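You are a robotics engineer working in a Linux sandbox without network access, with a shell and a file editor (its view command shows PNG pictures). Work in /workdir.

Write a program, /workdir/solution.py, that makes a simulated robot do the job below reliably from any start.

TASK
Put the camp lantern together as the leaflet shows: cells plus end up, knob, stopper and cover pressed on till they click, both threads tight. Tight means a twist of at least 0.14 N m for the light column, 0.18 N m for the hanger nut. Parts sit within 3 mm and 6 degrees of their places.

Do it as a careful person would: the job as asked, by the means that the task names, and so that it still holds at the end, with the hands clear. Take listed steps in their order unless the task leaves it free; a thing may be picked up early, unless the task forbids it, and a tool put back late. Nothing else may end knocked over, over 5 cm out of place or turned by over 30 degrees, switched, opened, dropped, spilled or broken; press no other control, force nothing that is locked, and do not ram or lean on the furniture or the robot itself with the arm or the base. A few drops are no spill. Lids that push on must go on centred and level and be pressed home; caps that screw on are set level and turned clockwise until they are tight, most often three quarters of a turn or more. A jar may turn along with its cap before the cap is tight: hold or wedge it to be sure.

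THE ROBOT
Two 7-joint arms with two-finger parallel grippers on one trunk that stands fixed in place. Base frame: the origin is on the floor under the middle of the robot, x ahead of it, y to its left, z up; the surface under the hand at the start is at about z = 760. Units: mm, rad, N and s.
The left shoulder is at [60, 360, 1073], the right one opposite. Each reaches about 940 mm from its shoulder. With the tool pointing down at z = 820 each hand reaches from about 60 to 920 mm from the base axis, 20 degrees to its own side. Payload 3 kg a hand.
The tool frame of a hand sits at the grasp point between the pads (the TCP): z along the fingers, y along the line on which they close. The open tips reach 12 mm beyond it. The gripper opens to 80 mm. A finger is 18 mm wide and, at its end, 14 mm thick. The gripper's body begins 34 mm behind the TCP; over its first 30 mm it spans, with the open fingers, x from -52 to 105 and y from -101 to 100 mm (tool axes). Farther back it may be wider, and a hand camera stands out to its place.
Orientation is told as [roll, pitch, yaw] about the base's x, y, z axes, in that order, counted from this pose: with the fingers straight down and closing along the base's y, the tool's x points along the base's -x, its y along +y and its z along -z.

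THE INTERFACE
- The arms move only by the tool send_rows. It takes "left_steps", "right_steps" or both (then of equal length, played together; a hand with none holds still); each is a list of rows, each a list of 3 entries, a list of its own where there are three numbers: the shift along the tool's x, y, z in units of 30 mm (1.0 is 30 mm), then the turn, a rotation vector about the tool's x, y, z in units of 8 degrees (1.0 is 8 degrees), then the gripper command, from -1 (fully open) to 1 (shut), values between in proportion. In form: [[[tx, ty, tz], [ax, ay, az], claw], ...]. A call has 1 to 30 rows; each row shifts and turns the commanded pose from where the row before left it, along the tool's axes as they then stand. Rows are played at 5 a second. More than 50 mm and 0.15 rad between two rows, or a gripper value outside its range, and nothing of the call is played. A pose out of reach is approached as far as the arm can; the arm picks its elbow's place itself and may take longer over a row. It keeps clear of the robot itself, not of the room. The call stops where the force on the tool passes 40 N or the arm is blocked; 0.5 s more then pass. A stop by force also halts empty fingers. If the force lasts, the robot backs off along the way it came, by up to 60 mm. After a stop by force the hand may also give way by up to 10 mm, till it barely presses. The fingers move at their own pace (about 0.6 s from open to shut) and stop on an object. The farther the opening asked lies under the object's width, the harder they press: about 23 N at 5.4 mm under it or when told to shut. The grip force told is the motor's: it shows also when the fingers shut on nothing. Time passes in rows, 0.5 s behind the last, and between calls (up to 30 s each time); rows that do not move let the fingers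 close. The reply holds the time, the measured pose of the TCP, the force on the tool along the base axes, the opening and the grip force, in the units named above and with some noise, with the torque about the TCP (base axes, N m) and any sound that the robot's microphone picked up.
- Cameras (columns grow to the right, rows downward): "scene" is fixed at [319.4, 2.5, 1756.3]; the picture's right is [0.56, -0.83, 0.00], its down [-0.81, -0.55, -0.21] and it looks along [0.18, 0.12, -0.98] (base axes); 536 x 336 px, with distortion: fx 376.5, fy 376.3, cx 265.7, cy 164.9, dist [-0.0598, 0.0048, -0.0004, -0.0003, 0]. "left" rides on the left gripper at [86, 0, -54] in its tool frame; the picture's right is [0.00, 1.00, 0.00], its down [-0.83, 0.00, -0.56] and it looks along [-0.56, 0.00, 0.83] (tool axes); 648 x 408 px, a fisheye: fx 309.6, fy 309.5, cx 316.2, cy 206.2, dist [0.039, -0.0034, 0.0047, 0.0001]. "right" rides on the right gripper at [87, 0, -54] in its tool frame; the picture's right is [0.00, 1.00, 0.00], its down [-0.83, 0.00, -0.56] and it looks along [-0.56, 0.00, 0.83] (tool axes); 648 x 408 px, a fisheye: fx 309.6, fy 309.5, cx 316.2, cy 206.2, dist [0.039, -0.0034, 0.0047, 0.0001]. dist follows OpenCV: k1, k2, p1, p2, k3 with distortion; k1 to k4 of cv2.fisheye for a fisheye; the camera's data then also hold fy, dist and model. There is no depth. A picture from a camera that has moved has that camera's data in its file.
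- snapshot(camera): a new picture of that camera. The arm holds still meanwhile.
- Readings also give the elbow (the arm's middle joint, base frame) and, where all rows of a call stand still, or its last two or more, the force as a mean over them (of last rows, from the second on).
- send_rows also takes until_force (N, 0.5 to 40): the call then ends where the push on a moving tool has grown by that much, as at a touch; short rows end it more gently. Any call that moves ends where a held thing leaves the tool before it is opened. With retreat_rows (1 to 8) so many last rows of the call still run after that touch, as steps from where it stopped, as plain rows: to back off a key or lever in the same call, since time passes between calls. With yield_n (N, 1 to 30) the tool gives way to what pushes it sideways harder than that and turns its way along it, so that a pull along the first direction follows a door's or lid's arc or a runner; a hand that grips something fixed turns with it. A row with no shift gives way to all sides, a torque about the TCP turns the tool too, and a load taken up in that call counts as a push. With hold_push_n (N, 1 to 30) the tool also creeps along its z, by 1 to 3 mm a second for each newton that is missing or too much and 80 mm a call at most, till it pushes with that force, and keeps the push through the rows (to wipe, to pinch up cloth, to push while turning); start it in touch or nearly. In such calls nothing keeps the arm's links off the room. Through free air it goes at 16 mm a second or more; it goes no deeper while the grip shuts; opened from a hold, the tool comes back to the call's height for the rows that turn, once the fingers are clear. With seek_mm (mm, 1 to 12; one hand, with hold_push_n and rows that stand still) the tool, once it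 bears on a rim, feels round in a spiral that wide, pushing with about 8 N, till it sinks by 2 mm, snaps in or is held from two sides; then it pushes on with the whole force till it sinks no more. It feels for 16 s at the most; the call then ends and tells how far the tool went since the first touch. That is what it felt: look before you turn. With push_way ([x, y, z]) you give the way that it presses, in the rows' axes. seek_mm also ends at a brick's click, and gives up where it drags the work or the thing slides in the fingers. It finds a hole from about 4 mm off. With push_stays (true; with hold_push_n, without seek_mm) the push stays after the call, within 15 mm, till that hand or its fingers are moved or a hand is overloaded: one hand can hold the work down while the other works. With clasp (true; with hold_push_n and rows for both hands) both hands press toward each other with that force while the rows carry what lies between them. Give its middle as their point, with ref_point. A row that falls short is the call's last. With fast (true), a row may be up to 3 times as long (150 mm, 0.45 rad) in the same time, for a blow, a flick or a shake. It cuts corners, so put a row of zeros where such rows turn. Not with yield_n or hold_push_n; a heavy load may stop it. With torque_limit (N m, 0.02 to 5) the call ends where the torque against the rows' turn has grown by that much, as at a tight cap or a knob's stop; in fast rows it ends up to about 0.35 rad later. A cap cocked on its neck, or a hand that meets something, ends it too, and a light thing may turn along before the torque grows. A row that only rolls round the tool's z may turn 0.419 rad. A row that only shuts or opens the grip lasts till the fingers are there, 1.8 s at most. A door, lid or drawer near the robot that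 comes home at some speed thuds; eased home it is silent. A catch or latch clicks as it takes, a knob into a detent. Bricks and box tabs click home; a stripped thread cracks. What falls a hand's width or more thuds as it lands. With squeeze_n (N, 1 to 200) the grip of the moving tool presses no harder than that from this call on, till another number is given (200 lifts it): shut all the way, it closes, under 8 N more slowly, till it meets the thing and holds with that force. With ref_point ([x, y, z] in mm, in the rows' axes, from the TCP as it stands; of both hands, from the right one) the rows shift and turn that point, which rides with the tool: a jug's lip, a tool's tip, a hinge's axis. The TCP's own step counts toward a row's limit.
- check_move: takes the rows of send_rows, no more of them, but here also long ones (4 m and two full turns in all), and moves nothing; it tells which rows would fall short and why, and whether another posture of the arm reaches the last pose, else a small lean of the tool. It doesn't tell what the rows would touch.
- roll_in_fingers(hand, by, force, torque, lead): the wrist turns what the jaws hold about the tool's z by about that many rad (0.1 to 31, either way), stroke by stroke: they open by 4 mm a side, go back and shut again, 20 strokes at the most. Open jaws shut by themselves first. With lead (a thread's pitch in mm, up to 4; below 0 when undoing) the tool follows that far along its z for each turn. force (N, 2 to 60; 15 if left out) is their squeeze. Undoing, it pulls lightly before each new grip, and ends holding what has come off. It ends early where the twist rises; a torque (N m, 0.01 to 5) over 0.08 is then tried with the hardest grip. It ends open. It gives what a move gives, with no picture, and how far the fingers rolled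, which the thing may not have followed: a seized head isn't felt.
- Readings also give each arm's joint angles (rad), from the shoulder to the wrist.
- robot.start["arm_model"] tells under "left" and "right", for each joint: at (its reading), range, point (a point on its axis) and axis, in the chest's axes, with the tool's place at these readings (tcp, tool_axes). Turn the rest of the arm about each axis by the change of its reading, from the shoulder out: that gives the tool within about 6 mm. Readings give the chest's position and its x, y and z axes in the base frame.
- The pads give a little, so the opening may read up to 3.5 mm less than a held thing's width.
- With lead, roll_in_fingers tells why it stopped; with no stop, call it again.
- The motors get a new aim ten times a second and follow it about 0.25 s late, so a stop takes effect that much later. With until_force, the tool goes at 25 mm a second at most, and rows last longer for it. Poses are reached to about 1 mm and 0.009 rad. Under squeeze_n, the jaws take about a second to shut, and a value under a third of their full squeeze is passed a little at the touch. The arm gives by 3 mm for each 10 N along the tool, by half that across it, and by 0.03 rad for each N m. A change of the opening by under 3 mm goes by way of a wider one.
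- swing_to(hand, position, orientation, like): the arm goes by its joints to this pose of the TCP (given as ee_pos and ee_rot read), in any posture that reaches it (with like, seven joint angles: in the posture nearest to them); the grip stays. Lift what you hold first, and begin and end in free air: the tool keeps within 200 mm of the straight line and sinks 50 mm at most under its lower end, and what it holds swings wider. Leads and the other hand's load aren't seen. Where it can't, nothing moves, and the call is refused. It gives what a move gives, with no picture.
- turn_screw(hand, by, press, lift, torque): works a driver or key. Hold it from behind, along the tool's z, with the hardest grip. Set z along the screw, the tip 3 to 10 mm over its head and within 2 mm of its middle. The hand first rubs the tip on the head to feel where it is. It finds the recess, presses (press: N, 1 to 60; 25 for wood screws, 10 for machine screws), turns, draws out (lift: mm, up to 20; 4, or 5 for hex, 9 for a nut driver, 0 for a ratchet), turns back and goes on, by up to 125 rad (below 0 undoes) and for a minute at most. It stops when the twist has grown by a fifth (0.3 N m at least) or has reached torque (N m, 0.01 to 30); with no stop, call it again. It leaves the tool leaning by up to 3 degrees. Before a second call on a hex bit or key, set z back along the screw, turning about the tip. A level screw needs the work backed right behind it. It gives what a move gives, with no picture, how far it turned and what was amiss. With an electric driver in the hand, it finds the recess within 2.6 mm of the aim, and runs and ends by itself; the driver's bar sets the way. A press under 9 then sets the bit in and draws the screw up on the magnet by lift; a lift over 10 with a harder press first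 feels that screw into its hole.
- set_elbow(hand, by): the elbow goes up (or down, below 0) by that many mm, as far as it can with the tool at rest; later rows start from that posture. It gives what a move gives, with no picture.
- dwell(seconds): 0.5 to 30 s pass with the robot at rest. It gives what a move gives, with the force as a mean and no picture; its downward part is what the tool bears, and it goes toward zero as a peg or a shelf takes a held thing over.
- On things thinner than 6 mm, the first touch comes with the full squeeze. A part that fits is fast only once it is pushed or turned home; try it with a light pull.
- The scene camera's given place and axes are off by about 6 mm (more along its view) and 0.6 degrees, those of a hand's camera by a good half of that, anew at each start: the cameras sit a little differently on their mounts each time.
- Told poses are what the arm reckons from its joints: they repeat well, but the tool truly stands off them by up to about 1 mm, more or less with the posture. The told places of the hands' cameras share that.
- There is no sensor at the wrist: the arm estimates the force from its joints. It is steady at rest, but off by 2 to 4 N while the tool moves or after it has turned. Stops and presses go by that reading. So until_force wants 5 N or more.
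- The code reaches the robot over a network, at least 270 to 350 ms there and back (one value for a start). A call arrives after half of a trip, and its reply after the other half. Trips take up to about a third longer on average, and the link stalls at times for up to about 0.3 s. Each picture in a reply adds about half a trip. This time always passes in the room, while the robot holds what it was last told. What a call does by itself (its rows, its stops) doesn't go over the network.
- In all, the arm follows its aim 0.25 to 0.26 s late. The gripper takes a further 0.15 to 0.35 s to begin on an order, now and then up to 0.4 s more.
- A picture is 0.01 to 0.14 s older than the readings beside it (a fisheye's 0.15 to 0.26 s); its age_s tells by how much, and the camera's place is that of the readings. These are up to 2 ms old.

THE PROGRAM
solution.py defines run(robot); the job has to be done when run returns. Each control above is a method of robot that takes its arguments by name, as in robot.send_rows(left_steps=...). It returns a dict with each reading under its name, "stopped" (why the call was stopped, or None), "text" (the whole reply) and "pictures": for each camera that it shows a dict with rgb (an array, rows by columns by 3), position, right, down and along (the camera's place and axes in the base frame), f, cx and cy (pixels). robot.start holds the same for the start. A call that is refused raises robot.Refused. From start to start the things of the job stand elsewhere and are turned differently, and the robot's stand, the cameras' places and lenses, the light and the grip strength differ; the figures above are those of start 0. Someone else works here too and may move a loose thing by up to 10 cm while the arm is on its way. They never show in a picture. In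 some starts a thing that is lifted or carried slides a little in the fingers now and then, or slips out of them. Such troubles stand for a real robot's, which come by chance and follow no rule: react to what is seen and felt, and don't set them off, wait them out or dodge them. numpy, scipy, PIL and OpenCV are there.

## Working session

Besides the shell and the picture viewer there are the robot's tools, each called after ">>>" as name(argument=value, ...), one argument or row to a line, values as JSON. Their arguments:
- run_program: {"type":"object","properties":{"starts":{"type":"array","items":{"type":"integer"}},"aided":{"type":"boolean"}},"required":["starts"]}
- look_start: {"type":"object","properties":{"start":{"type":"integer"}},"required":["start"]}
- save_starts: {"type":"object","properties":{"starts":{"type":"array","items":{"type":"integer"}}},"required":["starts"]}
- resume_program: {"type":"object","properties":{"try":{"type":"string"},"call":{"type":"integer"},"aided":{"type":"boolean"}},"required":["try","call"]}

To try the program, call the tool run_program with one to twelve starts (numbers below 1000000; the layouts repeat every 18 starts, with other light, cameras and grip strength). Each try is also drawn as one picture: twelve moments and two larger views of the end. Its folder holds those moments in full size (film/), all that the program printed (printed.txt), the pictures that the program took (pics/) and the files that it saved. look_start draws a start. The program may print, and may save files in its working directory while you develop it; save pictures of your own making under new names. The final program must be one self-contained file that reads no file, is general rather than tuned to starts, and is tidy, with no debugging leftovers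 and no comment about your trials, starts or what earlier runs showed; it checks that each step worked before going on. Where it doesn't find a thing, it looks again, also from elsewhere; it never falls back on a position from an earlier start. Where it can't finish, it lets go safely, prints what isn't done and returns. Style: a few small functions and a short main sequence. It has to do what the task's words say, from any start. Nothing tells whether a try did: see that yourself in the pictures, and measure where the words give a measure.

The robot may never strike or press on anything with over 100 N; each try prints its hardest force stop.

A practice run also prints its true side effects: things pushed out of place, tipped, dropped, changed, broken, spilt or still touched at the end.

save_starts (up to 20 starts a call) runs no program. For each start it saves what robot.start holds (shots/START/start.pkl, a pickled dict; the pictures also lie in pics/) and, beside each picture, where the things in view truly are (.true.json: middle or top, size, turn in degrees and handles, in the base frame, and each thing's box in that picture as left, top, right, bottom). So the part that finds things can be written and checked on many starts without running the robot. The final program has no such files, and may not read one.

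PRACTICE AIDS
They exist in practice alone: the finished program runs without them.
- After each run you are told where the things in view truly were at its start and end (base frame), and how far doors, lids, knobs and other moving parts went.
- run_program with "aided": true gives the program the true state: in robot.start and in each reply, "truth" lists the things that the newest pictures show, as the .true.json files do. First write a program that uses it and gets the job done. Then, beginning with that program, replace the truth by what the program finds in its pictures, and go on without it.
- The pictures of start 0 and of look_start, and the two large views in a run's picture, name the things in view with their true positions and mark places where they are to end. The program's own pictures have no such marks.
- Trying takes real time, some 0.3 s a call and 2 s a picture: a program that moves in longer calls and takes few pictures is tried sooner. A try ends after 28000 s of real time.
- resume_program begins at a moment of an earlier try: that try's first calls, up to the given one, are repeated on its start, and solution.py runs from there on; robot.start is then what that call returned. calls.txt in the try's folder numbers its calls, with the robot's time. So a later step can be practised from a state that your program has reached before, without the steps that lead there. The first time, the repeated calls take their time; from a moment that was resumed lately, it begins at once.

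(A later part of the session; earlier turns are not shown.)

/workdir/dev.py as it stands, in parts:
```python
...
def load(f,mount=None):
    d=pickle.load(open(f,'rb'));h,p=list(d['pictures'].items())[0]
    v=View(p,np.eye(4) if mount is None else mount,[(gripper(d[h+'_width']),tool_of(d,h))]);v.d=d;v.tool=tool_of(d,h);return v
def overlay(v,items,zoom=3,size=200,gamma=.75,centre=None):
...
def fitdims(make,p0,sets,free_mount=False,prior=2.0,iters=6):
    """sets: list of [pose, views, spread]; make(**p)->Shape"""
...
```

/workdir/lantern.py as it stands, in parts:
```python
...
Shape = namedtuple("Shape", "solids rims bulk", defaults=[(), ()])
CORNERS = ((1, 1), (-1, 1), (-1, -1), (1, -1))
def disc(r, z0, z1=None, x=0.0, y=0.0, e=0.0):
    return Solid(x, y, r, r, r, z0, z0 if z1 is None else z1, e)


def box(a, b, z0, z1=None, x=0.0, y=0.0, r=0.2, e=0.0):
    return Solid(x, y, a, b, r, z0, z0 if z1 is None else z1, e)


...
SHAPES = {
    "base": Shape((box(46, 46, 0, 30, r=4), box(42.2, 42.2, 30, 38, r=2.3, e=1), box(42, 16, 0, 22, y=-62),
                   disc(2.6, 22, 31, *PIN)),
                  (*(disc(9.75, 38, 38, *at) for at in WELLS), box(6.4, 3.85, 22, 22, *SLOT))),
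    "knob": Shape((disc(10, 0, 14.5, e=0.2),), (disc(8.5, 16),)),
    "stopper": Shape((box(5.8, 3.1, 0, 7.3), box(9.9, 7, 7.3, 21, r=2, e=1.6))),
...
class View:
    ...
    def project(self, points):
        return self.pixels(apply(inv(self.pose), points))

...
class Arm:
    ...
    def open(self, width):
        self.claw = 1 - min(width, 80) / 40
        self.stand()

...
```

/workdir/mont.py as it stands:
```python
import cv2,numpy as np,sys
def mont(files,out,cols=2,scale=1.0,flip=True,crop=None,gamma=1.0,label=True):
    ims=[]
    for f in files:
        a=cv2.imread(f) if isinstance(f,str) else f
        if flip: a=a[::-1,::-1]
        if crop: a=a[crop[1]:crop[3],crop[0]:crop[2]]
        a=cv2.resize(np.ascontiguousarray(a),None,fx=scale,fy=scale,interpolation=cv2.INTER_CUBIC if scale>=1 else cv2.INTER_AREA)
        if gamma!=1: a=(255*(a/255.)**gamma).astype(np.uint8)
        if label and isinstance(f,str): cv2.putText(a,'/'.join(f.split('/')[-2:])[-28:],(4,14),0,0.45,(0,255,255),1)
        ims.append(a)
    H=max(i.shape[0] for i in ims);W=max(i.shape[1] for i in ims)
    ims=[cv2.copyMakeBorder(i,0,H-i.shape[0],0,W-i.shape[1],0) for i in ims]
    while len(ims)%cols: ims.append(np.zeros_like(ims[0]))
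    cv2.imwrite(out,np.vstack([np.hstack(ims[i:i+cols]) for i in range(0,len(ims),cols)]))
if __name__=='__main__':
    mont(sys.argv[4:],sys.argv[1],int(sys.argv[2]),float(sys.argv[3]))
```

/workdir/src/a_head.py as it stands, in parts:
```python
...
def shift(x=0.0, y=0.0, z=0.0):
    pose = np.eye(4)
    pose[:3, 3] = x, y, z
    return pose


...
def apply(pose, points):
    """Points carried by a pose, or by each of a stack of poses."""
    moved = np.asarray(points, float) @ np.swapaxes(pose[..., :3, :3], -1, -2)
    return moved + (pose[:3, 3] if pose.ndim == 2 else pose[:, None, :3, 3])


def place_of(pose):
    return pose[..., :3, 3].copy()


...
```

>>> resume_program(
  try="035_start53",
  call=595,
)

```text
start 53: the program ran to its end; ended at 1371 s after 209 calls; force stops 0; side effects: lantern rod is still touched; picture: runs/049_start53/film.png
truly, at the start (base frame, mm): lantern base middle [664.0, 61.0, 785.0], turned -67.0 degrees; purple cell middle [667.0, 330.0, 799.0], turned 90.0 degrees; purple cell middle [692.0, 259.0, 799.0], turned -90.0 degrees; purple cell middle [692.0, 221.0, 799.0], turned -90.0 degrees; purple cell middle [692.0, 183.0, 799.0], turned -90.0 degrees; frosted globe middle [451.0, -29.0, 803.0], turned 115.0 degrees; guard rod middle [692.0, -83.0, 808.0], turned -90.0 degrees; guard rod middle [692.0, -121.0, 808.0], turned -90.0 degrees; guard rod middle [692.0, -159.0, 808.0], turned -90.0 degrees; guard rod middle [692.0, -197.0, 808.0], turned -90.0 degrees; lantern roof middle [587.0, -175.0, 778.0], turned -90.0 degrees; dimmer knob middle [445.0, -138.0, 774.0], turned -170.0 degrees; port stopper middle [441.0, 44.0, 776.0], turned 132.0 degrees; battery cover middle [494.0, 352.0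, 802.0], turned 142.0 degrees; light column middle [514.0, 43.0, 813.0], turned -33.0 degrees; hanger nut middle [512.0, -257.0, 783.0], turned -40.0 degrees
truly, at the end (base frame, mm): lantern base middle [661.0, 68.0, 785.0], turned -77.0 degrees; frosted globe middle [676.0, 72.0, 891.0], turned 127.0 degrees; guard rod middle [702.0, 111.0, 885.0], turned -138.0 degrees; guard rod middle [692.0, -159.0, 808.0], turned -90.0 degrees; guard rod middle [636.0, 97.0, 902.0], turned 147.0 degrees; lantern roof middle [587.0, -175.0, 778.0], turned -90.0 degrees; dimmer knob middle [610.0, 79.0, 796.0], turned 158.0 degrees; port stopper middle [620.0, 36.0, 792.0], turned 102.0 degrees; battery cover middle [676.0, 72.0, 832.0], turned 103.0 degrees; light column middle [676.0, 72.0, 907.0], turned 175.0 degrees; hanger nut middle [512.0, -257.0, 783.0], turned -40.0 degrees; beige kit board middle [582.0, 50.0, 771.0], turned -90.0 degrees; pry bar cover plate middle [791.0, 62.0, 768.0], turned -92.0 degrees; pocket pry bar middle [791.0, 50.0, 764.0], turned -92.0 degrees; lantern leaflet middle [915.0, 50.0, 893.0], turned -90.0 degrees; steel parts dish middle [810.0, 455.0, 781.0], turned -90.0 degrees
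 l0.1 moved [ 0.07  0.01 -0.01 -0.    0.   -0.02] sup 0.70 
[161 1302s]   lined [ 0.18  0.17 13.42]
[162 1304s]   feel 5 TOUCH short [0.  0.1 2.5] F [0.  0.  0.1]
20 L [677.23  71.95 766.95] tip [-4.35  0.56 78.37] from [ 0.61 -1.04 13.42] land [ 0.55 -0.95 11.42] pressed [ 0.55 -0.95 11.42] 2.4 
[166 1308s]   hold rod tip moved [ 0.18 -0.09  0.42] turn [0.01 0.12 0.  ] sup 0.85 w 9.1 
[166 1308s]   track [677.3  71.9 766.7] y-77.3 l0.1 moved [ 0.11  0.04 -0.21 -0.    0.   -0.02] sup 0.70 
[170 1315s]   lined [ 0.06  0.78 13.73]
[171 1316s]   feel 5 free short [0.2 0.  1.5] F [-0.3 -0.7  3.9]
21 L [677.29  71.85 766.73] tip [-4.17  0.47 78.79] from [ 0.62  0.77 13.73] land [ 0.79  0.87 10.73] pressed [ 1.12  0.67 10.43] 3.9 
[175 1320s]   hold rod tip moved [0.06 0.2  0.12] turn [-0.07  0.04 -0.01] sup 0.88 w 9.1 
[175 1320s]   track [677.2  72.1 767. ] y-77.3 l0.1 moved [-0.25 -0.03  0.26 -0.    0.    0.01] sup 0.72 
[179 1328s]   lined [-0.5  -0.24 13.24]
[180 1329s]   feel 5 free short [ 0.4 -0.6  1.2] F [0.3 0.8 2.3]
22 L [677.21  72.09 767.  ] tip [-4.11  0.67 78.9 ] from [ 0.22  0.17 13.24] land [0.88 0.03 9.94] pressed [ 0.9  -0.35  7.54] 0.8 HIT
[184 1333s]   hold rod tip moved [-0.42  0.08 -0.1 ] turn [-0.05 -0.29 -0.  ] sup 0.86 w 9.1 
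[184 1333s]   track [677.2  72.1 766.9] y-77.3 l0.1 moved [ 0.03 -0.03 -0.13 -0.    0.    0.  ] sup 0.71 
[188 1341s]   lined [-0.6  -0.17 13.75]
[189 1342s]   feel 5 free short [ 0.3 -0.2  1.1] F [ 0.1 -0.4  3.6]
23 L [677.19  72.05 766.86] tip [-4.53  0.76 78.81] from [ 0.45  1.01 13.75] land [ 0.89  0.85 10.35] pressed [0.83 0.91 9.95] 2.0 HIT
[193 1346s]   hold rod tip moved [-0.99 -0.3  -0.17] turn [ 0.16 -0.72  0.02] sup 0.87 w 9.1 
[193 1346s]   track [677.2  72.  766.7] y-77.3 l0.1 moved [ 0.09  0.04 -0.21 -0.    0.   -0.01] sup 0.70 
[197 1353s]   lined [ 0.34 -0.29 12.66]
[198 1355s]   feel 5 TOUCH short [ 0.5 -0.1  3.4] F [ 0.  -0.4  0. ]
24 L [677.25  71.97 766.66] tip [-5.52  0.46 78.63] from [-0.57  0.15 12.66] land [-0.09  0.33 11.56] pressed [-0.25  0.33 11.56] 2.3 
[202 1359s]   hold rod tip moved [ 0.16  0.25 -0.01] turn [-0.07  0.1  -0.01] sup 0.86 w 9.1 
[202 1359s]   track [677.3  71.9 766.7] y-77.3 l0.1 moved [ 0.1   0.07  0.03 -0.    0.    0.01] sup 0.70 
[206 1367s]   lined [-0.27  0.16 13.15]
[207 1368s]   feel 5 TOUCH short [0.1 0.2 2.8] F [-0.2  0.1  0.9]
25 L [677.34  71.89 766.69] tip [-5.36  0.7  78.63] from [-0.87  0.45 13.15] land [-0.89  0.67 11.45] pressed [-0.89  0.67 11.45] 2.9
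```

```bash
cd /workdir && grep -v "^\[" runs/049_start53/printed.txt | cut -c1-200
```

```text
0 L [676.86  72.15 767.79] tip [-1.57  0.77 77.92] from [-1.14  2.09 14.97] land [-1.26  1.9  11.07] pressed [-1.17  2.11 11.07] 3.4 
mount [ 1.35  3.64  5.95 -0.31  0.19 -0.21]
1 L [677.4   71.99 767.05] tip [-1.99  1.   78.1 ] from [-0.89  0.62 13.61] land [-1.08  0.73 11.61] pressed [-1.    0.78 11.61] 3.2 
2 L [677.37  71.9  767.19] tip [-2.09  0.77 78.21] from [-1.6   1.   13.26] land [-1.5   1.41 11.36] pressed [-1.5   1.57 11.27] 3.3 
3 L [677.5   71.92 767.18] tip [-2.03  0.82 78.22] from [-0.42 -0.51 14.06] land [-0.37 -0.6  11.46] pressed [-0.5  -0.46 11.46] 5.1 
4 L [677.29  71.95 767.05] tip [-1.96  0.5  78.35] from [ 0.53  0.36 13.56] land [1.   0.55 9.96] pressed [0.89 0.36 8.46] 0.7 HIT
5 L [677.31  71.7  767.05] tip [-1.92  0.54 78.42] from [ 0.75 -0.28 13.19] land [ 0.56 -0.04 10.29] pressed [0.67 0.02 8.09] 0.4 HIT
6 L [677.39  72.03 767.26] tip [-2.16  1.23 78.15] from [ 0.1   1.11 12.94] land [ 0.92  0.71 10.14] pressed [0.42 0.75 8.24] -0.4 HIT
7 L [677.32  71.9  767.14] tip [-2.7   0.76 78.58] from [-0.49  0.15 13.51] land [ 0.5   0.07 10.22] pressed [-0.16 -0.36  8.02] 0.7 HIT
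8 L [677.32  71.95 766.96] tip [-3.6   0.94 78.67] from [-0.39 -0.51 15.37] land [-0.55 -0.25 11.37] pressed [-0.46 -0.2  11.27] 2.8 
9 L [677.42  71.9  766.78] tip [-3.69  0.94 78.61] from [-0.46 -0.44 15.9 ] land [-0.3  -0.69 11.5 ] pressed [-0.22 -0.64 11.5 ] 3.8 
10 L [677.41  71.89 766.76] tip [-3.65  0.67 78.9 ] from [ 0.01 -0.97 13.43] land [-0.18 -0.85 11.23] pressed [-0.18 -0.85 11.13] 3.0 
11 L [677.19  72.02 766.72] tip [-3.58  0.73 78.69] from [ 0.47 -0.   15.58] land [ 0.9  -0.43 10.78] pressed [ 0.87 -0.05 10.48] 2.4 
12 L [677.22  71.98 766.8 ] tip [-3.48  0.7  78.58] from [-0.74  0.71 13.11] land [-0.58  0.81 11.41] pressed [-1.04  0.21 11.41] 2.6 
13 L [677.59  71.76 766.62] tip [-3.76  0.75 78.5 ] from [ 0.45  0.74 15.46] land [ 0.28  0.64 11.26] pressed [ 0.63  0.52 10.87] 1.8 
14 L [677.07  71.8  766.76] tip [-3.51  0.63 78.66] from [ 0.58 -0.87 12.57] land [ 0.81 -0.18 10.57] pressed [ 0.61 -0.26 10.47] 3.2 
15 L [677.27  71.89 766.74] tip [-3.74  0.96 78.59] from [-1.35  0.32 15.65] land [-1.56  0.65 11.55] pressed [-1.56  0.65 11.55] 3.2 
16 L [677.17  72.02 766.96] tip [-3.66  0.88 78.63] from [ 0.46 -0.55 16.18] land [ 0.41 -0.47 10.88] pressed [ 0.68 -0.12 10.38] 2.2 
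17 L [677.17  71.82 766.79] tip [-3.75  0.63 78.65] from [ 0.02  0.09 12.93] land [ 0.71  0.01 10.54] pressed [ 0.26 -0.11  8.43] 0.0 HIT
18 L [677.17  71.88 766.77] tip [-4.4   0.7  78.42] from [-0.12  0.84 15.64] land [-0.2   0.78 11.74] pressed [-0.2   0.78 11.74] 2.5 
19 L [677.2   72.02 766.95] tip [-4.28  0.96 78.49] from [-0.64 -0.75 13.4 ] land [-0.3  -0.53 11.6 ] pressed [-0.24 -0.26 11.6 ] 5.4 
20 L [677.23  71.95 766.95] tip [-4.35  0.56 78.37] from [ 0.61 -1.04 13.42] land [ 0.55 -0.95 11.42] pressed [ 0.55 -0.95 11.42] 2.4 
21 L [677.29  71.85 766.73] tip [-4.17  0.47 78.79] from [ 0.62  0.77 13.73] land [ 0.79  0.87 10.73] pressed [ 1.12  0.67 10.43] 3.9 
22 L [677.21  72.09 767.  ] tip [-4.11  0.67 78.9 ] from [ 0.22  0.17 13.24] land [0.88 0.03 9.94] pressed [ 0.9  -0.35  7.54] 0.8 HIT
23 L [677.19  72.05 766.86] tip [-4.53  0.76 78.81] from [ 0.45  1.01 13.75] land [ 0.89  0.85 10.35] pressed [0.83 0.91 9.95] 2.0 HIT
24 L [677.25  71.97 766.66] tip [-5.52  0.46 78.63] from [-0.57  0.15 12.66] land [-0.09  0.33 11.56] pressed [-0.25  0.33 11.56] 2.3 
25 L [677.34  71.89 766.69] tip [-5.36  0.7  78.63] from [-0.87  0.45 13.15] land [-0.89  0.67 11.45] pressed [-0.89  0.67 11.45] 2.9 
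```

```bash
cd /workdir && cat > t12.py <<'EOF'
from dev import *
import wrap
b,rec=pickle.load(open('runs/049_start53/pecks.pkl','rb'))
ims=[]
for k in (1,4,17):
    v,held,P,p0,p1,m=rec[k];T=v.screens[0][1]@held;v.screens=v.screens[:1]
    c=v.project(place_of(T)[None])[0]
    ims.append(overlay(v,[(SHAPES['rod'],T),(b.lantern.shape,P)],zoom=12,size=44,centre=c))
for k in (1,4,17):
    v,held,P,p0,p1,m=rec[k];T=v.screens[0][1]@held
    c=v.project(apply(T,(0,0,85))[None])[0]
    ims.append(overlay(v,[(SHAPES['rod'],T)],zoom=8,size=66,centre=c))
mont(ims,'v/a.png',3)
EOF
python t12.py
```

```text
(no output)
```

View /workdir/v/a.png

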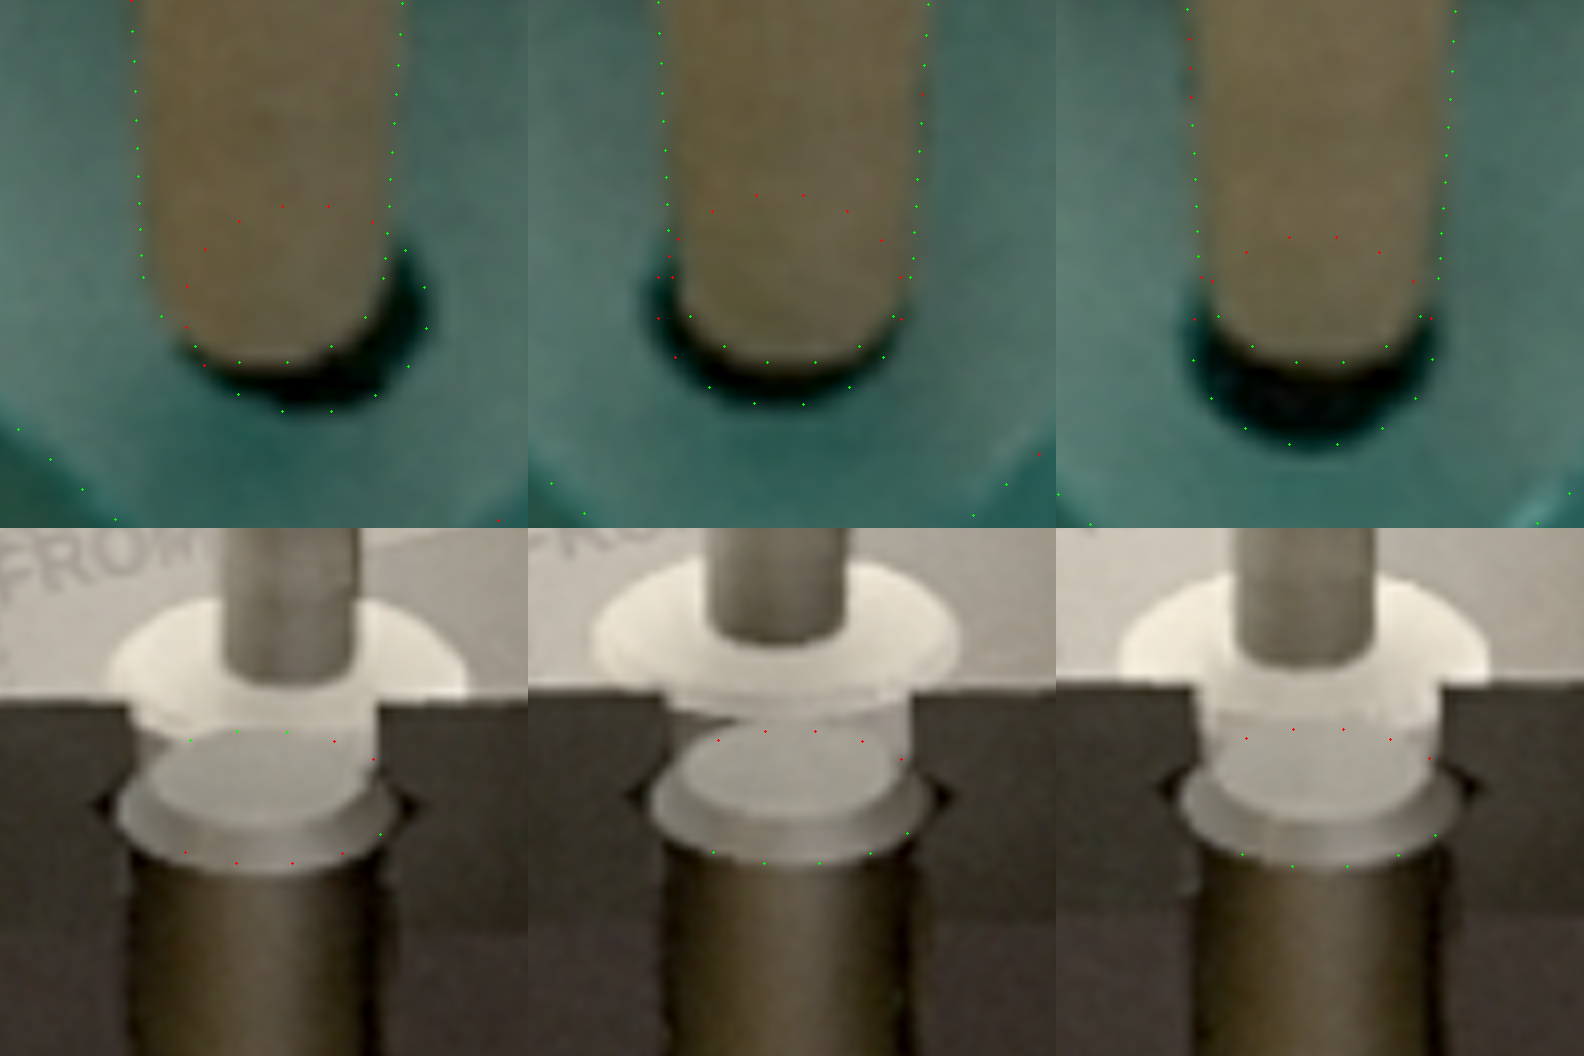

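```bash
cd /workdir && cat src/e_scan.py
```

```text
# ---------------------------------------------------------------- finding things

TABLE, MAT = 760.0, 766.0
ORIGIN, CELLS, CELL = np.array([216.0, -564.0]), (528, 752), 1.5


def floor_plan(z, coarse=1):
    """The middles of the cells of a grid over the bench, at a height."""
    x, y = (ORIGIN[k] + (np.arange(CELLS[k] // coarse) + 0.5) * CELL * coarse for k in (0, 1))
    return np.dstack([*np.meshgrid(x, y, indexing="ij"), np.full((len(x), len(y)), z)])


def cell_of(points):
    return tuple(((points[..., k] - ORIGIN[k]) / CELL).astype(np.int32).clip(0, CELLS[k] - 1) for k in (0, 1))


def grown(image, margin):
    size = 2 * round(margin / CELL) + 1
    return cv2.dilate(image, cv2.getStructuringElement(cv2.MORPH_ELLIPSE, (size, size)))


def distance_from(mask):
    return CELL * cv2.distanceTransform((~mask).astype(np.uint8), cv2.DIST_L2, 5)


class Part:
    def __init__(self, name, shape, pose):
        self.name, self.shape, self.pose = name, shape, pose

    @property
    def middle(self):
        return apply(self.pose, height_of(self.shape) / 2 * UP)

    @property
    def upright(self):
        return lean_of(self.pose) < 30


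def screens_of(parts):
    return [(part.shape.solids, part.pose) for part in parts]


def heights_of(parts):
    """The top of the parts over each cell."""
    heights = np.zeros(CELLS, np.float32)
    for corners in sorted((apply(p.pose, hull(s)) for p in parts for s in p.shape.solids + p.shape.bulk),
                          key=lambda corners: corners[:, 2].max()):
        cv2.fillConvexPoly(heights, cv2.convexHull(np.transpose(cell_of(corners)[::-1]).copy()), corners[:, 2].max())
    return heights


def resting(shape, tip):
    """The pose of a shape, tipped this way, that rests on z = 0 with its middle over the origin."""
    pose = tip @ shift(z=-height_of(shape) / 2)
    return shift(z=-apply(pose, hull_of(shape._replace(bulk=())))[:, 2].min()) @ pose


def attitudes(name, shape, upright):
    """The ways in which a part can stand, or else lie, on a level surface."""
    period = KINDS[name].period
    if upright:
        tips, spins = [np.eye(4)], np.arange(0, period, 15 if period == 15 else 5)
    else:
        tips, spins = [turn(y=90)] + [turn(x=90), turn(x=180)] * (period > 15), np.arange(0, 360, 10)
    tips = [resting(shape, tip) for tip in tips]
    return [turn(z=spin) @ tip for tip in tips for spin in spins if abs(tip[2, 2]) < 0.5 or spin < period]


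def locate(part, views, screens, span):
    """Move a part's pose to where the views show it, within about a span of where it was thought to be."""
    shape, pose, top = part.shape, part.pose, height_of(part.shape)
    leans = grid(0, 0, 0, 14, 14, 0, pitch=2)

    def axes(height):
        return shift(*apply(pose, height * UP))
    pose = search(shape, pose, views, axes(top / 2), grid(span, span, 6, 0, 0, 3, pitch=1.5), screens)
    if part.name != "base":
        pose = search(shape, pose, views, axes(top if lean_of(pose) < 45 else top / 2), leans, screens)
        pose = search(shape, pose, views, axes(top / 2), grid(3, 3, 3, 0, 0, 4), screens)
    return refine(shape, pose, views, axes(top / 2), [4, 4, 4, 4, 4, 4], screens).pose


def straightened(shape, pose):
    """A lean too small to come from standing on the mat's edge is taken for none: the part stands on mat or table.
    Of a round part that does lean, the y axis is taken to be level."""
    if np.tan(np.radians(min(lean_of(pose), 45))) > 0.75 * (MAT - TABLE) / max(2 * solid.a for solid in shape.solids):
        return pose @ turn(z=bearing(-pose[2, :2]) * all(solid.a == solid.r for solid in shape.solids))
    half = height_of(shape) / 2 * UP
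    x, y, z = apply(pose, half) - half
    return shift(x, y, next((level for level in (MAT, TABLE) if abs(level - z) < 3), z)) @ turn(z=bearing(pose[:2, 0]))


def likeness(tones, colour):
    """How like a colour these tones (logarithms of colours) are, from 0 to 1. Gloss may make them paler."""
    wanted = np.log(colour, dtype=np.float32)
    light = tones.mean(-1, keepdims=True)
    tint, hue = tones - light, wanted - wanted.mean()
    strength = (tint @ hue / (hue @ hue)).clip(0.6, 1.4)[:, None]
    return np.exp(-np.square(tint - strength * hue).sum(-1) / 0.06 - np.square(light[:, 0] - wanted.mean()) / 0.5)


class Scan:
    """Views of the bench, laid over one another at a height: what is truly at that height comes out sharp."""

    def __init__(self, views):
        self.views, self.levels, self.beige = views, {}, {}
        for view in views:
            colours, weight = self.laid(view, MAT)
            red, green, blue = (tones := np.log(colours[weight > 0.7] + 8)).T
            beige = tones[(red - blue > 0.2) & (red > green) & (red - green < 0.3) & (green > 4.2)]
            self.beige[view] = np.median(beige, 0) if len(beige) > 2000 else np.log(BEIGE, dtype=np.float32)
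        labels, count = ndimage.label(ndimage.binary_opening(self.votes(())[0] > 0.5, iterations=3))
        patches = [np.argwhere(labels == k + 1) for k in range(count)]
        patches = [patch for patch in patches if len(patch) * CELL ** 2 > 250 ** 2]
        if not patches:
            raise Trouble("the mat is not in sight")
        beyond_floor = max(patches, key=lambda patch: patch[:, 0].mean())
        corners = cv2.boxPoints(cv2.minAreaRect(beyond_floor[:, ::-1].astype(np.int32)))
        self.mat = cv2.fillConvexPoly(np.zeros(CELLS, np.uint8), np.rint(corners).astype(np.int32), 1) > 0
        self.aside = distance_from(self.mat)

    def laid(self, view, z, screens=()):
        """The colour of each cell in a view, and how well the view shows it."""
        points = floor_plan(z, 4 if screens else 8)
        shown = view.shows(points.reshape(-1, 3), screens).reshape(points.shape[:2])
        weight = ndimage.binary_erosion(shown, border_value=1) * 300 / norm(points - place_of(view.pose), axis=2)
        pixels, weight = (cv2.resize(coarse.astype(np.float32), CELLS[::-1]) for coarse in (view.project(points), weight))
        return sample(view.rgb, pixels), weight

    def votes(self, screens):
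        """For each cell, the shares of the views in which it looks like the mat, and like neither mat nor table."""
        mat, other, total = 0, 0, 0.05
        for view in self.views:
            colours, weight = self.laid(view, MAT, screens)
            tones = np.log(cv2.blur(colours, (3, 3)) + 8) - self.beige[view]
            light = tones.mean(2)
            like = (norm(tones - light[..., None], axis=2) < 0.06) & (light > -0.5) & (light < 0.25)
            mat, other, total = mat + weight * like, other + weight * (~like & (light > -0.5)), total + weight
        return mat / total, other / total

    def ground(self, parts):
        """The height of all but the parts. What is not bare is taken to be the higher, the wider it is."""
        clutter = ndimage.binary_opening(self.votes(screens_of(parts))[1] > 0.7, iterations=2)
        clutter[:self.mat.any(1).argmax()] = False
        clutter = ndimage.binary_fill_holes(clutter) & (grown(heights_of(parts), 6) == 0)
        heights = MAT + np.maximum(14, 1.3 * distance_from(~clutter))
        return np.where(clutter, heights, np.where(self.mat, MAT, TABLE)).astype(np.float32)

    def level(self, z):
        """The tone of each cell, and its edge as a complex number of twice the edge's angle."""
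        z = TABLE + 3 * round((z - TABLE) / 3)
        if z not in self.levels:
            tones, edge, total = 0, 0, 1e-3
            for view in self.views:
                colours, weight = self.laid(view, z)
                dx, dy = (cv2.Sobel(np.sqrt(colours + 4), -1, *way) for way in ((0, 1), (1, 0)))
                xx, xy, yy = (cv2.transform(square, np.ones((1, 3))) for square in (dx * dx, dx * dy, dy * dy))
                edge = edge + np.dstack([xx - yy, 2 * xy]) * (weight / (xx + yy + 12))[..., None]
                tones, total = tones + (np.log(colours + 8) - self.beige[view]) * weight[..., None], total + weight
            edge = cv2.GaussianBlur(edge / (total[..., None] + 0.5), None, 0.6)
            tones = tones / total[..., None] + np.log(BEIGE, dtype=np.float32)
            self.levels[z] = tones.reshape(-1, 3), edge.view(np.complex64).ravel()
        return self.levels[z]

    def read(self, layer, point, cells):
        """The tone (layer 0) or the edge (1) at a point, when its origin is moved over each of the cells."""
        return self.level(point[2])[layer].take(cells + int(np.rint(point[:2] / CELL) @ [CELLS[1], 1]), 0, mode="clip")

    def colour_fit(self, name, pose, cells, most=None):
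        spots = list(KINDS[name].spots.items())[:most]
        fits = [likeness(self.read(0, apply(pose, spot), cells), colour) for spot, colour in spots]
        return np.mean(fits, 0) if fits else np.full(len(cells), 0.9)

    def outline_fit(self, shape, pose, cells):
        points, ways = edges(shape, pose[2, :3] * 3e3, 5.0)
        marks = [mark for mark in zip(apply(pose, points), ways @ pose[:2, :3].T @ [1, 1j]) if mark[0][2] < MAT + 105]
        marks = marks[::len(marks) // 80 + 1]
        return sum((self.read(1, point, cells) * -np.complex64(way * way).conj()).real for point, way in marks) / len(marks)

    def guesses(self, name, shape, upright, known):
        """The likeliest poses of a part, away from the known parts."""
        rests = [shift(z=z) @ pose for pose in attitudes(name, shape, upright) for z in (TABLE, MAT)]
        free = np.flatnonzero((grown(heights_of(known), 4) == 0) & (self.aside < 200))
        score, which = np.zeros(CELLS), np.zeros(CELLS, int)
        for k, rest in enumerate(rests):
            cells = free[self.colour_fit(name, rest, free, 1) > 0.02]
            fit = self.outline_fit(shape, rest, cells) + 0.4 * self.colour_fit(name, rest, cells).clip(0, 0.7) - self.aside.flat[cells] / 1000
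            better = fit > score.flat[cells]
            score.flat[cells[better]], which.flat[cells[better]] = fit[better], k
        peaks = np.argwhere((score > 0.1) & (score == ndimage.maximum_filter(score, 9)))
        peaks = peaks[np.argsort(-score[tuple(peaks.T)])][:16]
        return [shift(*ORIGIN + (peak + 0.5) * CELL) @ rests[which[tuple(peak)]] for peak in peaks]

    def rating(self, part, screens):
        """How well edges, colours and place speak for a part: beyond doubt from about 0.35 on."""
        cell = cell_of(part.middle)
        colours = self.colour_fit(part.name, shift(*-part.middle[:2]) @ part.pose, np.array([cell[0] * CELLS[1] + cell[1]]))
        odd = self.aside[cell] / 3000 + (lean_of(part.pose) > 45) * (0.02 if KINDS[part.name].spots else 0.08)
        return evidence(part.shape, part.pose, self.views, screens) + 0.15 * colours[0] - odd

    def find(self, name, shape, count, known, may_lie, last_seen):
        """Rated candidates for the parts of a kind, best first. Where one was last seen it is likelier to be."""
        screens = screens_of(known)

        def rate(pose, bonus=0.0):
            part = Part(name, shape, locate(Part(name, shape, pose), self.views, screens, 3 + KINDS[name].width / 25))
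            return self.rating(part, screens) + bonus, part

        rated = [rate(pose, 0.06) for pose in last_seen]
        for upright in (True, False)[:1 + may_lie]:
            poses = self.guesses(name, shape, upright, known)
            others = sorted(poses[count:], key=lambda pose: -self.rating(Part(name, shape, pose), screens))
            rated += [rate(pose) for pose in poses[:count] + others[:3]]
            found = []
            for rating, part in sorted(rated, key=lambda entry: -entry[0]):
                if rating > 0.2 and all(depth_in(shape.solids, apply(inv(p.pose), part.middle)) < -4 for _, p in found):
                    found.append((rating, part))
            if len(found) >= count and found[count - 1][0] > 0.33 and name not in ("stopper", "knob"):
                break
        return found
```

```bash
cd /workdir && cat > t13.py <<'EOF'
from dev import *
import wrap
b,rec=pickle.load(open('runs/049_start53/pecks.pkl','rb'))
sets=[]
for v,held,P,p0,p1,m in rec[1::2]:
    T=v.screens[0][1]@held;w=pickle.loads(pickle.dumps(v));w.screens=v.screens[:1];sets.append([T,[w],[0.35,0.35,1,2,2,0.1]])
fitdims(lambda r,c,top,r2:Shape((disc(r,1.15,c),),(disc(r2,top),)),dict(r=5,c=83.85,top=85,r2=3.85),sets,prior=0.5)
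sets=[[P@shift(z=30),[v],[3,3,1,.02,.02,3]] for v,held,P,p0,p1,m in rec[1::2]]
for s in sets: s[1][0].screens.append((SHAPES['globe'].solids,s[0]@shift(z=58)))
fitdims(lambda a,r,h,rr:Shape((box(a,a,0,58,r=rr,e=0.7),),tuple(disc(r,58,58,h*i,h*j) for i,j in CORNERS)),dict(a=46,r=5.2,h=33,rr=4.5),sets,prior=0.5)
EOF
python t13.py
```

```text
   r=5.00(0.0) c=84.64(0.3) top=84.44(0.3) r2=4.71(0.1) | med res 0.16 ['[637.6  99.3 860.2] yaw -122.2 lean 0.5', '[637.   98.4 860.1] yaw -122.2 lean 1.0']
   a=45.72(0.1) r=5.42(0.1) h=32.86(0.1) rr=3.61(0.2) | med res 0.22 ['[677.3  72.2 797.2] yaw -77.5 lean 0.0', '[677.3  72.2 797.4] yaw -77.4 lean 0.0']
```

```bash
cd /workdir; ls; wc -l src/*; cat build.sh; cat edit.py; cat wrap.py
```

```text
__pycache__
build.sh
d0000_hold_rod.pkl
d0000_track.pkl
det.py
det.sh
dev.py
edit.py
ex.py
exp.py
found
lantern.py
lib0.py
m0left.pkl
m1.py
m2.py
m3.py
m4.py
m5.py
mont.py
mounts.pkl
o1.txt
o2.txt
pics
queue.txt
runs
shots
solution.py
solution_cap.py
src
src_bak1
src_bak2
start0
survey.txt
t1.py
t10.py
t11.py
t12.py
t13.py
t2.py
t3.py
t4.py
t5.py
t6.py
t7.py
t8.py
t9.py
v
vis0.py
wrap.py
   85 src/a_head.py
  194 src/b_shapes.py
  160 src/c_view.py
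  131 src/d_arm.py
  220 src/e_scan.py
  211 src/f_plan.py
  208 src/g_bench.py
  233 src/h_work.py
   68 src/i_main.py
 1510 total
#!/bin/bash
cd /workdir; cat src/[a-z]_*.py | sed -e :a -e '/^\n*$/{$d;N;ba' -e '}' > lantern.py
def sub(path, old, new):
    path='/workdir/src/'+path
    s=open(path).read(); assert s.count(old)==1,(path,old,s.count(old)); open(path,'w').write(s.replace(old,new))
def between(path, start, end, new):
    path='/workdir/src/'+path
    s=open(path).read(); a=s.index(start); b=s.index(end,a) if end else len(s); open(path,'w').write(s[:a]+new+s[b:])
"""dev wrapper: logs what lantern.py does"""
import sys,time,pickle,os,functools,copy; sys.path.insert(0,'/workdir')
import numpy as np
import lantern as L
from lantern import *
np.set_printoptions(suppress=True,precision=1,linewidth=200)
NAMES={'lantern base':'base','purple cell':'cell','frosted globe':'globe','guard rod':'rod','lantern roof':'roof','dimmer knob':'knob','port stopper':'stopper','battery cover':'cover','light column':'column','hanger nut':'nut'}
S=dict(t=0,n=0,truth=[],dump=0,text='')
def pp(T): return f'{np.round(T[:3,3],1)} y{bearing(T[:2,0]):.1f} l{lean_of(T):.1f}'
def log(*a): print(f'[{S["n"]} {S["t"]:.0f}s]',*a,flush=True)
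class Spy:
    def __init__(s,r): s.r=r;s.start=r.start;s.Refused=r.Refused
    def __getattr__(s,k):
        def call(**kw):
            x=getattr(s.r,k)(**kw);S['n']+=1;S['t']=x.get('time',S['t'])
            if k=='snapshot': S['truth']=x.get('truth',[])
            else: S['text']=x['text'];S['last']=x
            if x.get('heard'): log('   HEARD',x['heard'])
            if x.get('stopped') and 'until_force' not in kw: log('   STOPPED',x['stopped'])
            if 'out of reach' in x['text']: log('   OUT OF REACH')
            return x
        return call
def true_of(part):
    c=[t for t in S['truth'] if NAMES.get(t['name'])==part.name]
    if not c: return ''
    m=apply(part.pose,[0,-16,19]) if part.name=='base' else apply(part.pose,[0,0,17]) if part.name=='nut' else part.middle
    t=min(c,key=lambda t:norm(t['centre']-m));return f'| err {m-t["centre"]} yaw {t["yaw"]} tilt {t["tilt"]}'
def dump(tag,*things):
    S['dump']+=1;pickle.dump(things,open(f'd{S["n"]:04d}_{tag}.pkl','wb'))
def _get(v): d=dict(v.__dict__);d['rgb']=v.rgb.astype(np.uint8);return d
def _set(v,d): v.__dict__.update(d);v.rgb=v.rgb.astype(np.float32)
View.__getstate__=_get;View.__setstate__=_set
def _aget(a): d=dict(a.__dict__);d['robot']=None;return d
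Arm.__getstate__=_aget
def _bget(b):
    d=dict(b.__dict__);d['ground']=(d['ground']-700).clip(0,255).astype(np.uint8);return d
def _bset(b,d): b.__dict__.update(d);b.ground=b.ground.astype(np.float32)+700
Bench.__getstate__=_bget;Bench.__setstate__=_bset
def hook(name,before=None,after=None):
    f=getattr(L,name)
    @functools.wraps(f)
    def g(*a,**k):
        t0=time.process_time();x=before(*a,**k) if before else None
        r=f(*a,**k)
        if after: after(r,x,time.process_time()-t0,*a,**k)
        return r
    setattr(L,name,g)
last={}
hook('evidence',after=lambda r,x,t,*a,**k:last.update(ev=r))
hook('refit',after=lambda r,x,t,*a,**k:last.update(fit=r))
hook('fit_mount',after=lambda r,x,t,sh,p,vs:log('mount',step_of(vs[0].mount).round(2).tolist(),'support %.2f'%r.support,len(vs)))
def stock(r,x,t,b,vs,names):
    log('stock',r,'%.0fs cpu'%t)
    if 'rod' in names:
        dump('stock',b,vs)
        for p in b.parts(): print('      ',p.name,pp(p.pose),'%.2f'%getattr(p,'rated',0))
hook('take_stock',after=stock)
_find=Scan.find
def find(s,*a):
    r=_find(s,*a)
    for q,p in r: p.rated=q
    return r
Scan.find=find
hook('plan_drawing',after=lambda r,x,t,b:log('drawing',r.arm and (r.arm.side,r.well,r.move,pp(dragged(b.lantern.pose,r.well,r.move)[-1])),'%.1f'%r.cost))
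def nm(r,x,t,b,step):
    log(f'=== step {b.done} {step.name}: {r.part.name} {pp(r.part.pose)} {r.arm.side} tilt {lean_of(r.grip@FINGERS_DOWN):.0f} -> {pp(r.goal)} cost {r.cost:.1f} ({t:.0f}s)');dump('plan',b)
hook('next_move',after=nm)
def mb(b,p,vs): dump('measure_'+p.name,b,p,vs);return p.pose.copy()
hook('measure',mb,lambda r,x,t,b,p,vs:log('  measure',p.name,pp(p.pose),'moved',step_of(inv(x)@p.pose),'ev %.2f'%last['ev'],true_of(p)))
def tb(b,vs): dump('track',b,vs);return b.lantern.pose.copy()
hook('track',tb,lambda r,x,t,b,vs:log('  track',pp(b.lantern.pose),'moved',step_of(inv(x)@b.lantern.pose),'sup %.2f'%last['fit'].support,true_of(b.lantern)))
def hb(b,a,v): dump('hold_'+a.part.name,b,a,v);return a.held.copy()
def ha(r,x,t,b,a,v):
    q=Part(a.part.name,a.part.shape,a.pose@a.held)
    log('  hold',a.part.name,'tip moved',(a.held-x)[:3,3],'turn',step_of(a.held@inv(x))[3:],'sup %.2f'%last['fit'].support,'w',a.width,true_of(q))
hook('check_hold',hb,ha)
hook('line_up',after=lambda r,x,t,a,seat,h:log('  lined',offset(a,seat)))
_feel=Arm.feel
def feel(a,goal,force,stride=5.0):
    r=_feel(a,goal,force,stride);log('  feel',force,'free' if r else 'TOUCH','short',(a.pose-goal)[:3,3],'F',np.array(S['last'][a.side+'_ft_force']));return r
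Arm.feel=feel
hook('click',after=lambda r,x,t,b,a,*k:log('  click',r,'push',a.push))
hook('mean_twist',after=lambda r,x,t,a:log('  twist %.3f'%r,'wrist %.0f'%a.wrist,'N',S['last'][a.side+'_finger_force'],'push',a.push))
def ib(b,a,v): dump('inspect',b,a,v);return LEAFLET[b.done-1]
def ia(r,step,t,b,a,v):
    q=Part(step.name,SHAPES[step.name],b.lantern.pose@step.seat@shift(z=r))
    log('  inspect',step.name,'height %.1f'%r,'ev %.2f'%last['ev'],'sup %.2f'%last['fit'].support,true_of(q))
hook('inspect',ib,ia)
def sb(b): log('=== screw');dump('screw',b)
hook('screw',sb)
def pb(b): log('=== press_home');dump('press',b)
hook('press_home',pb)
def run(robot): L.run(Spy(robot));log('end')
```

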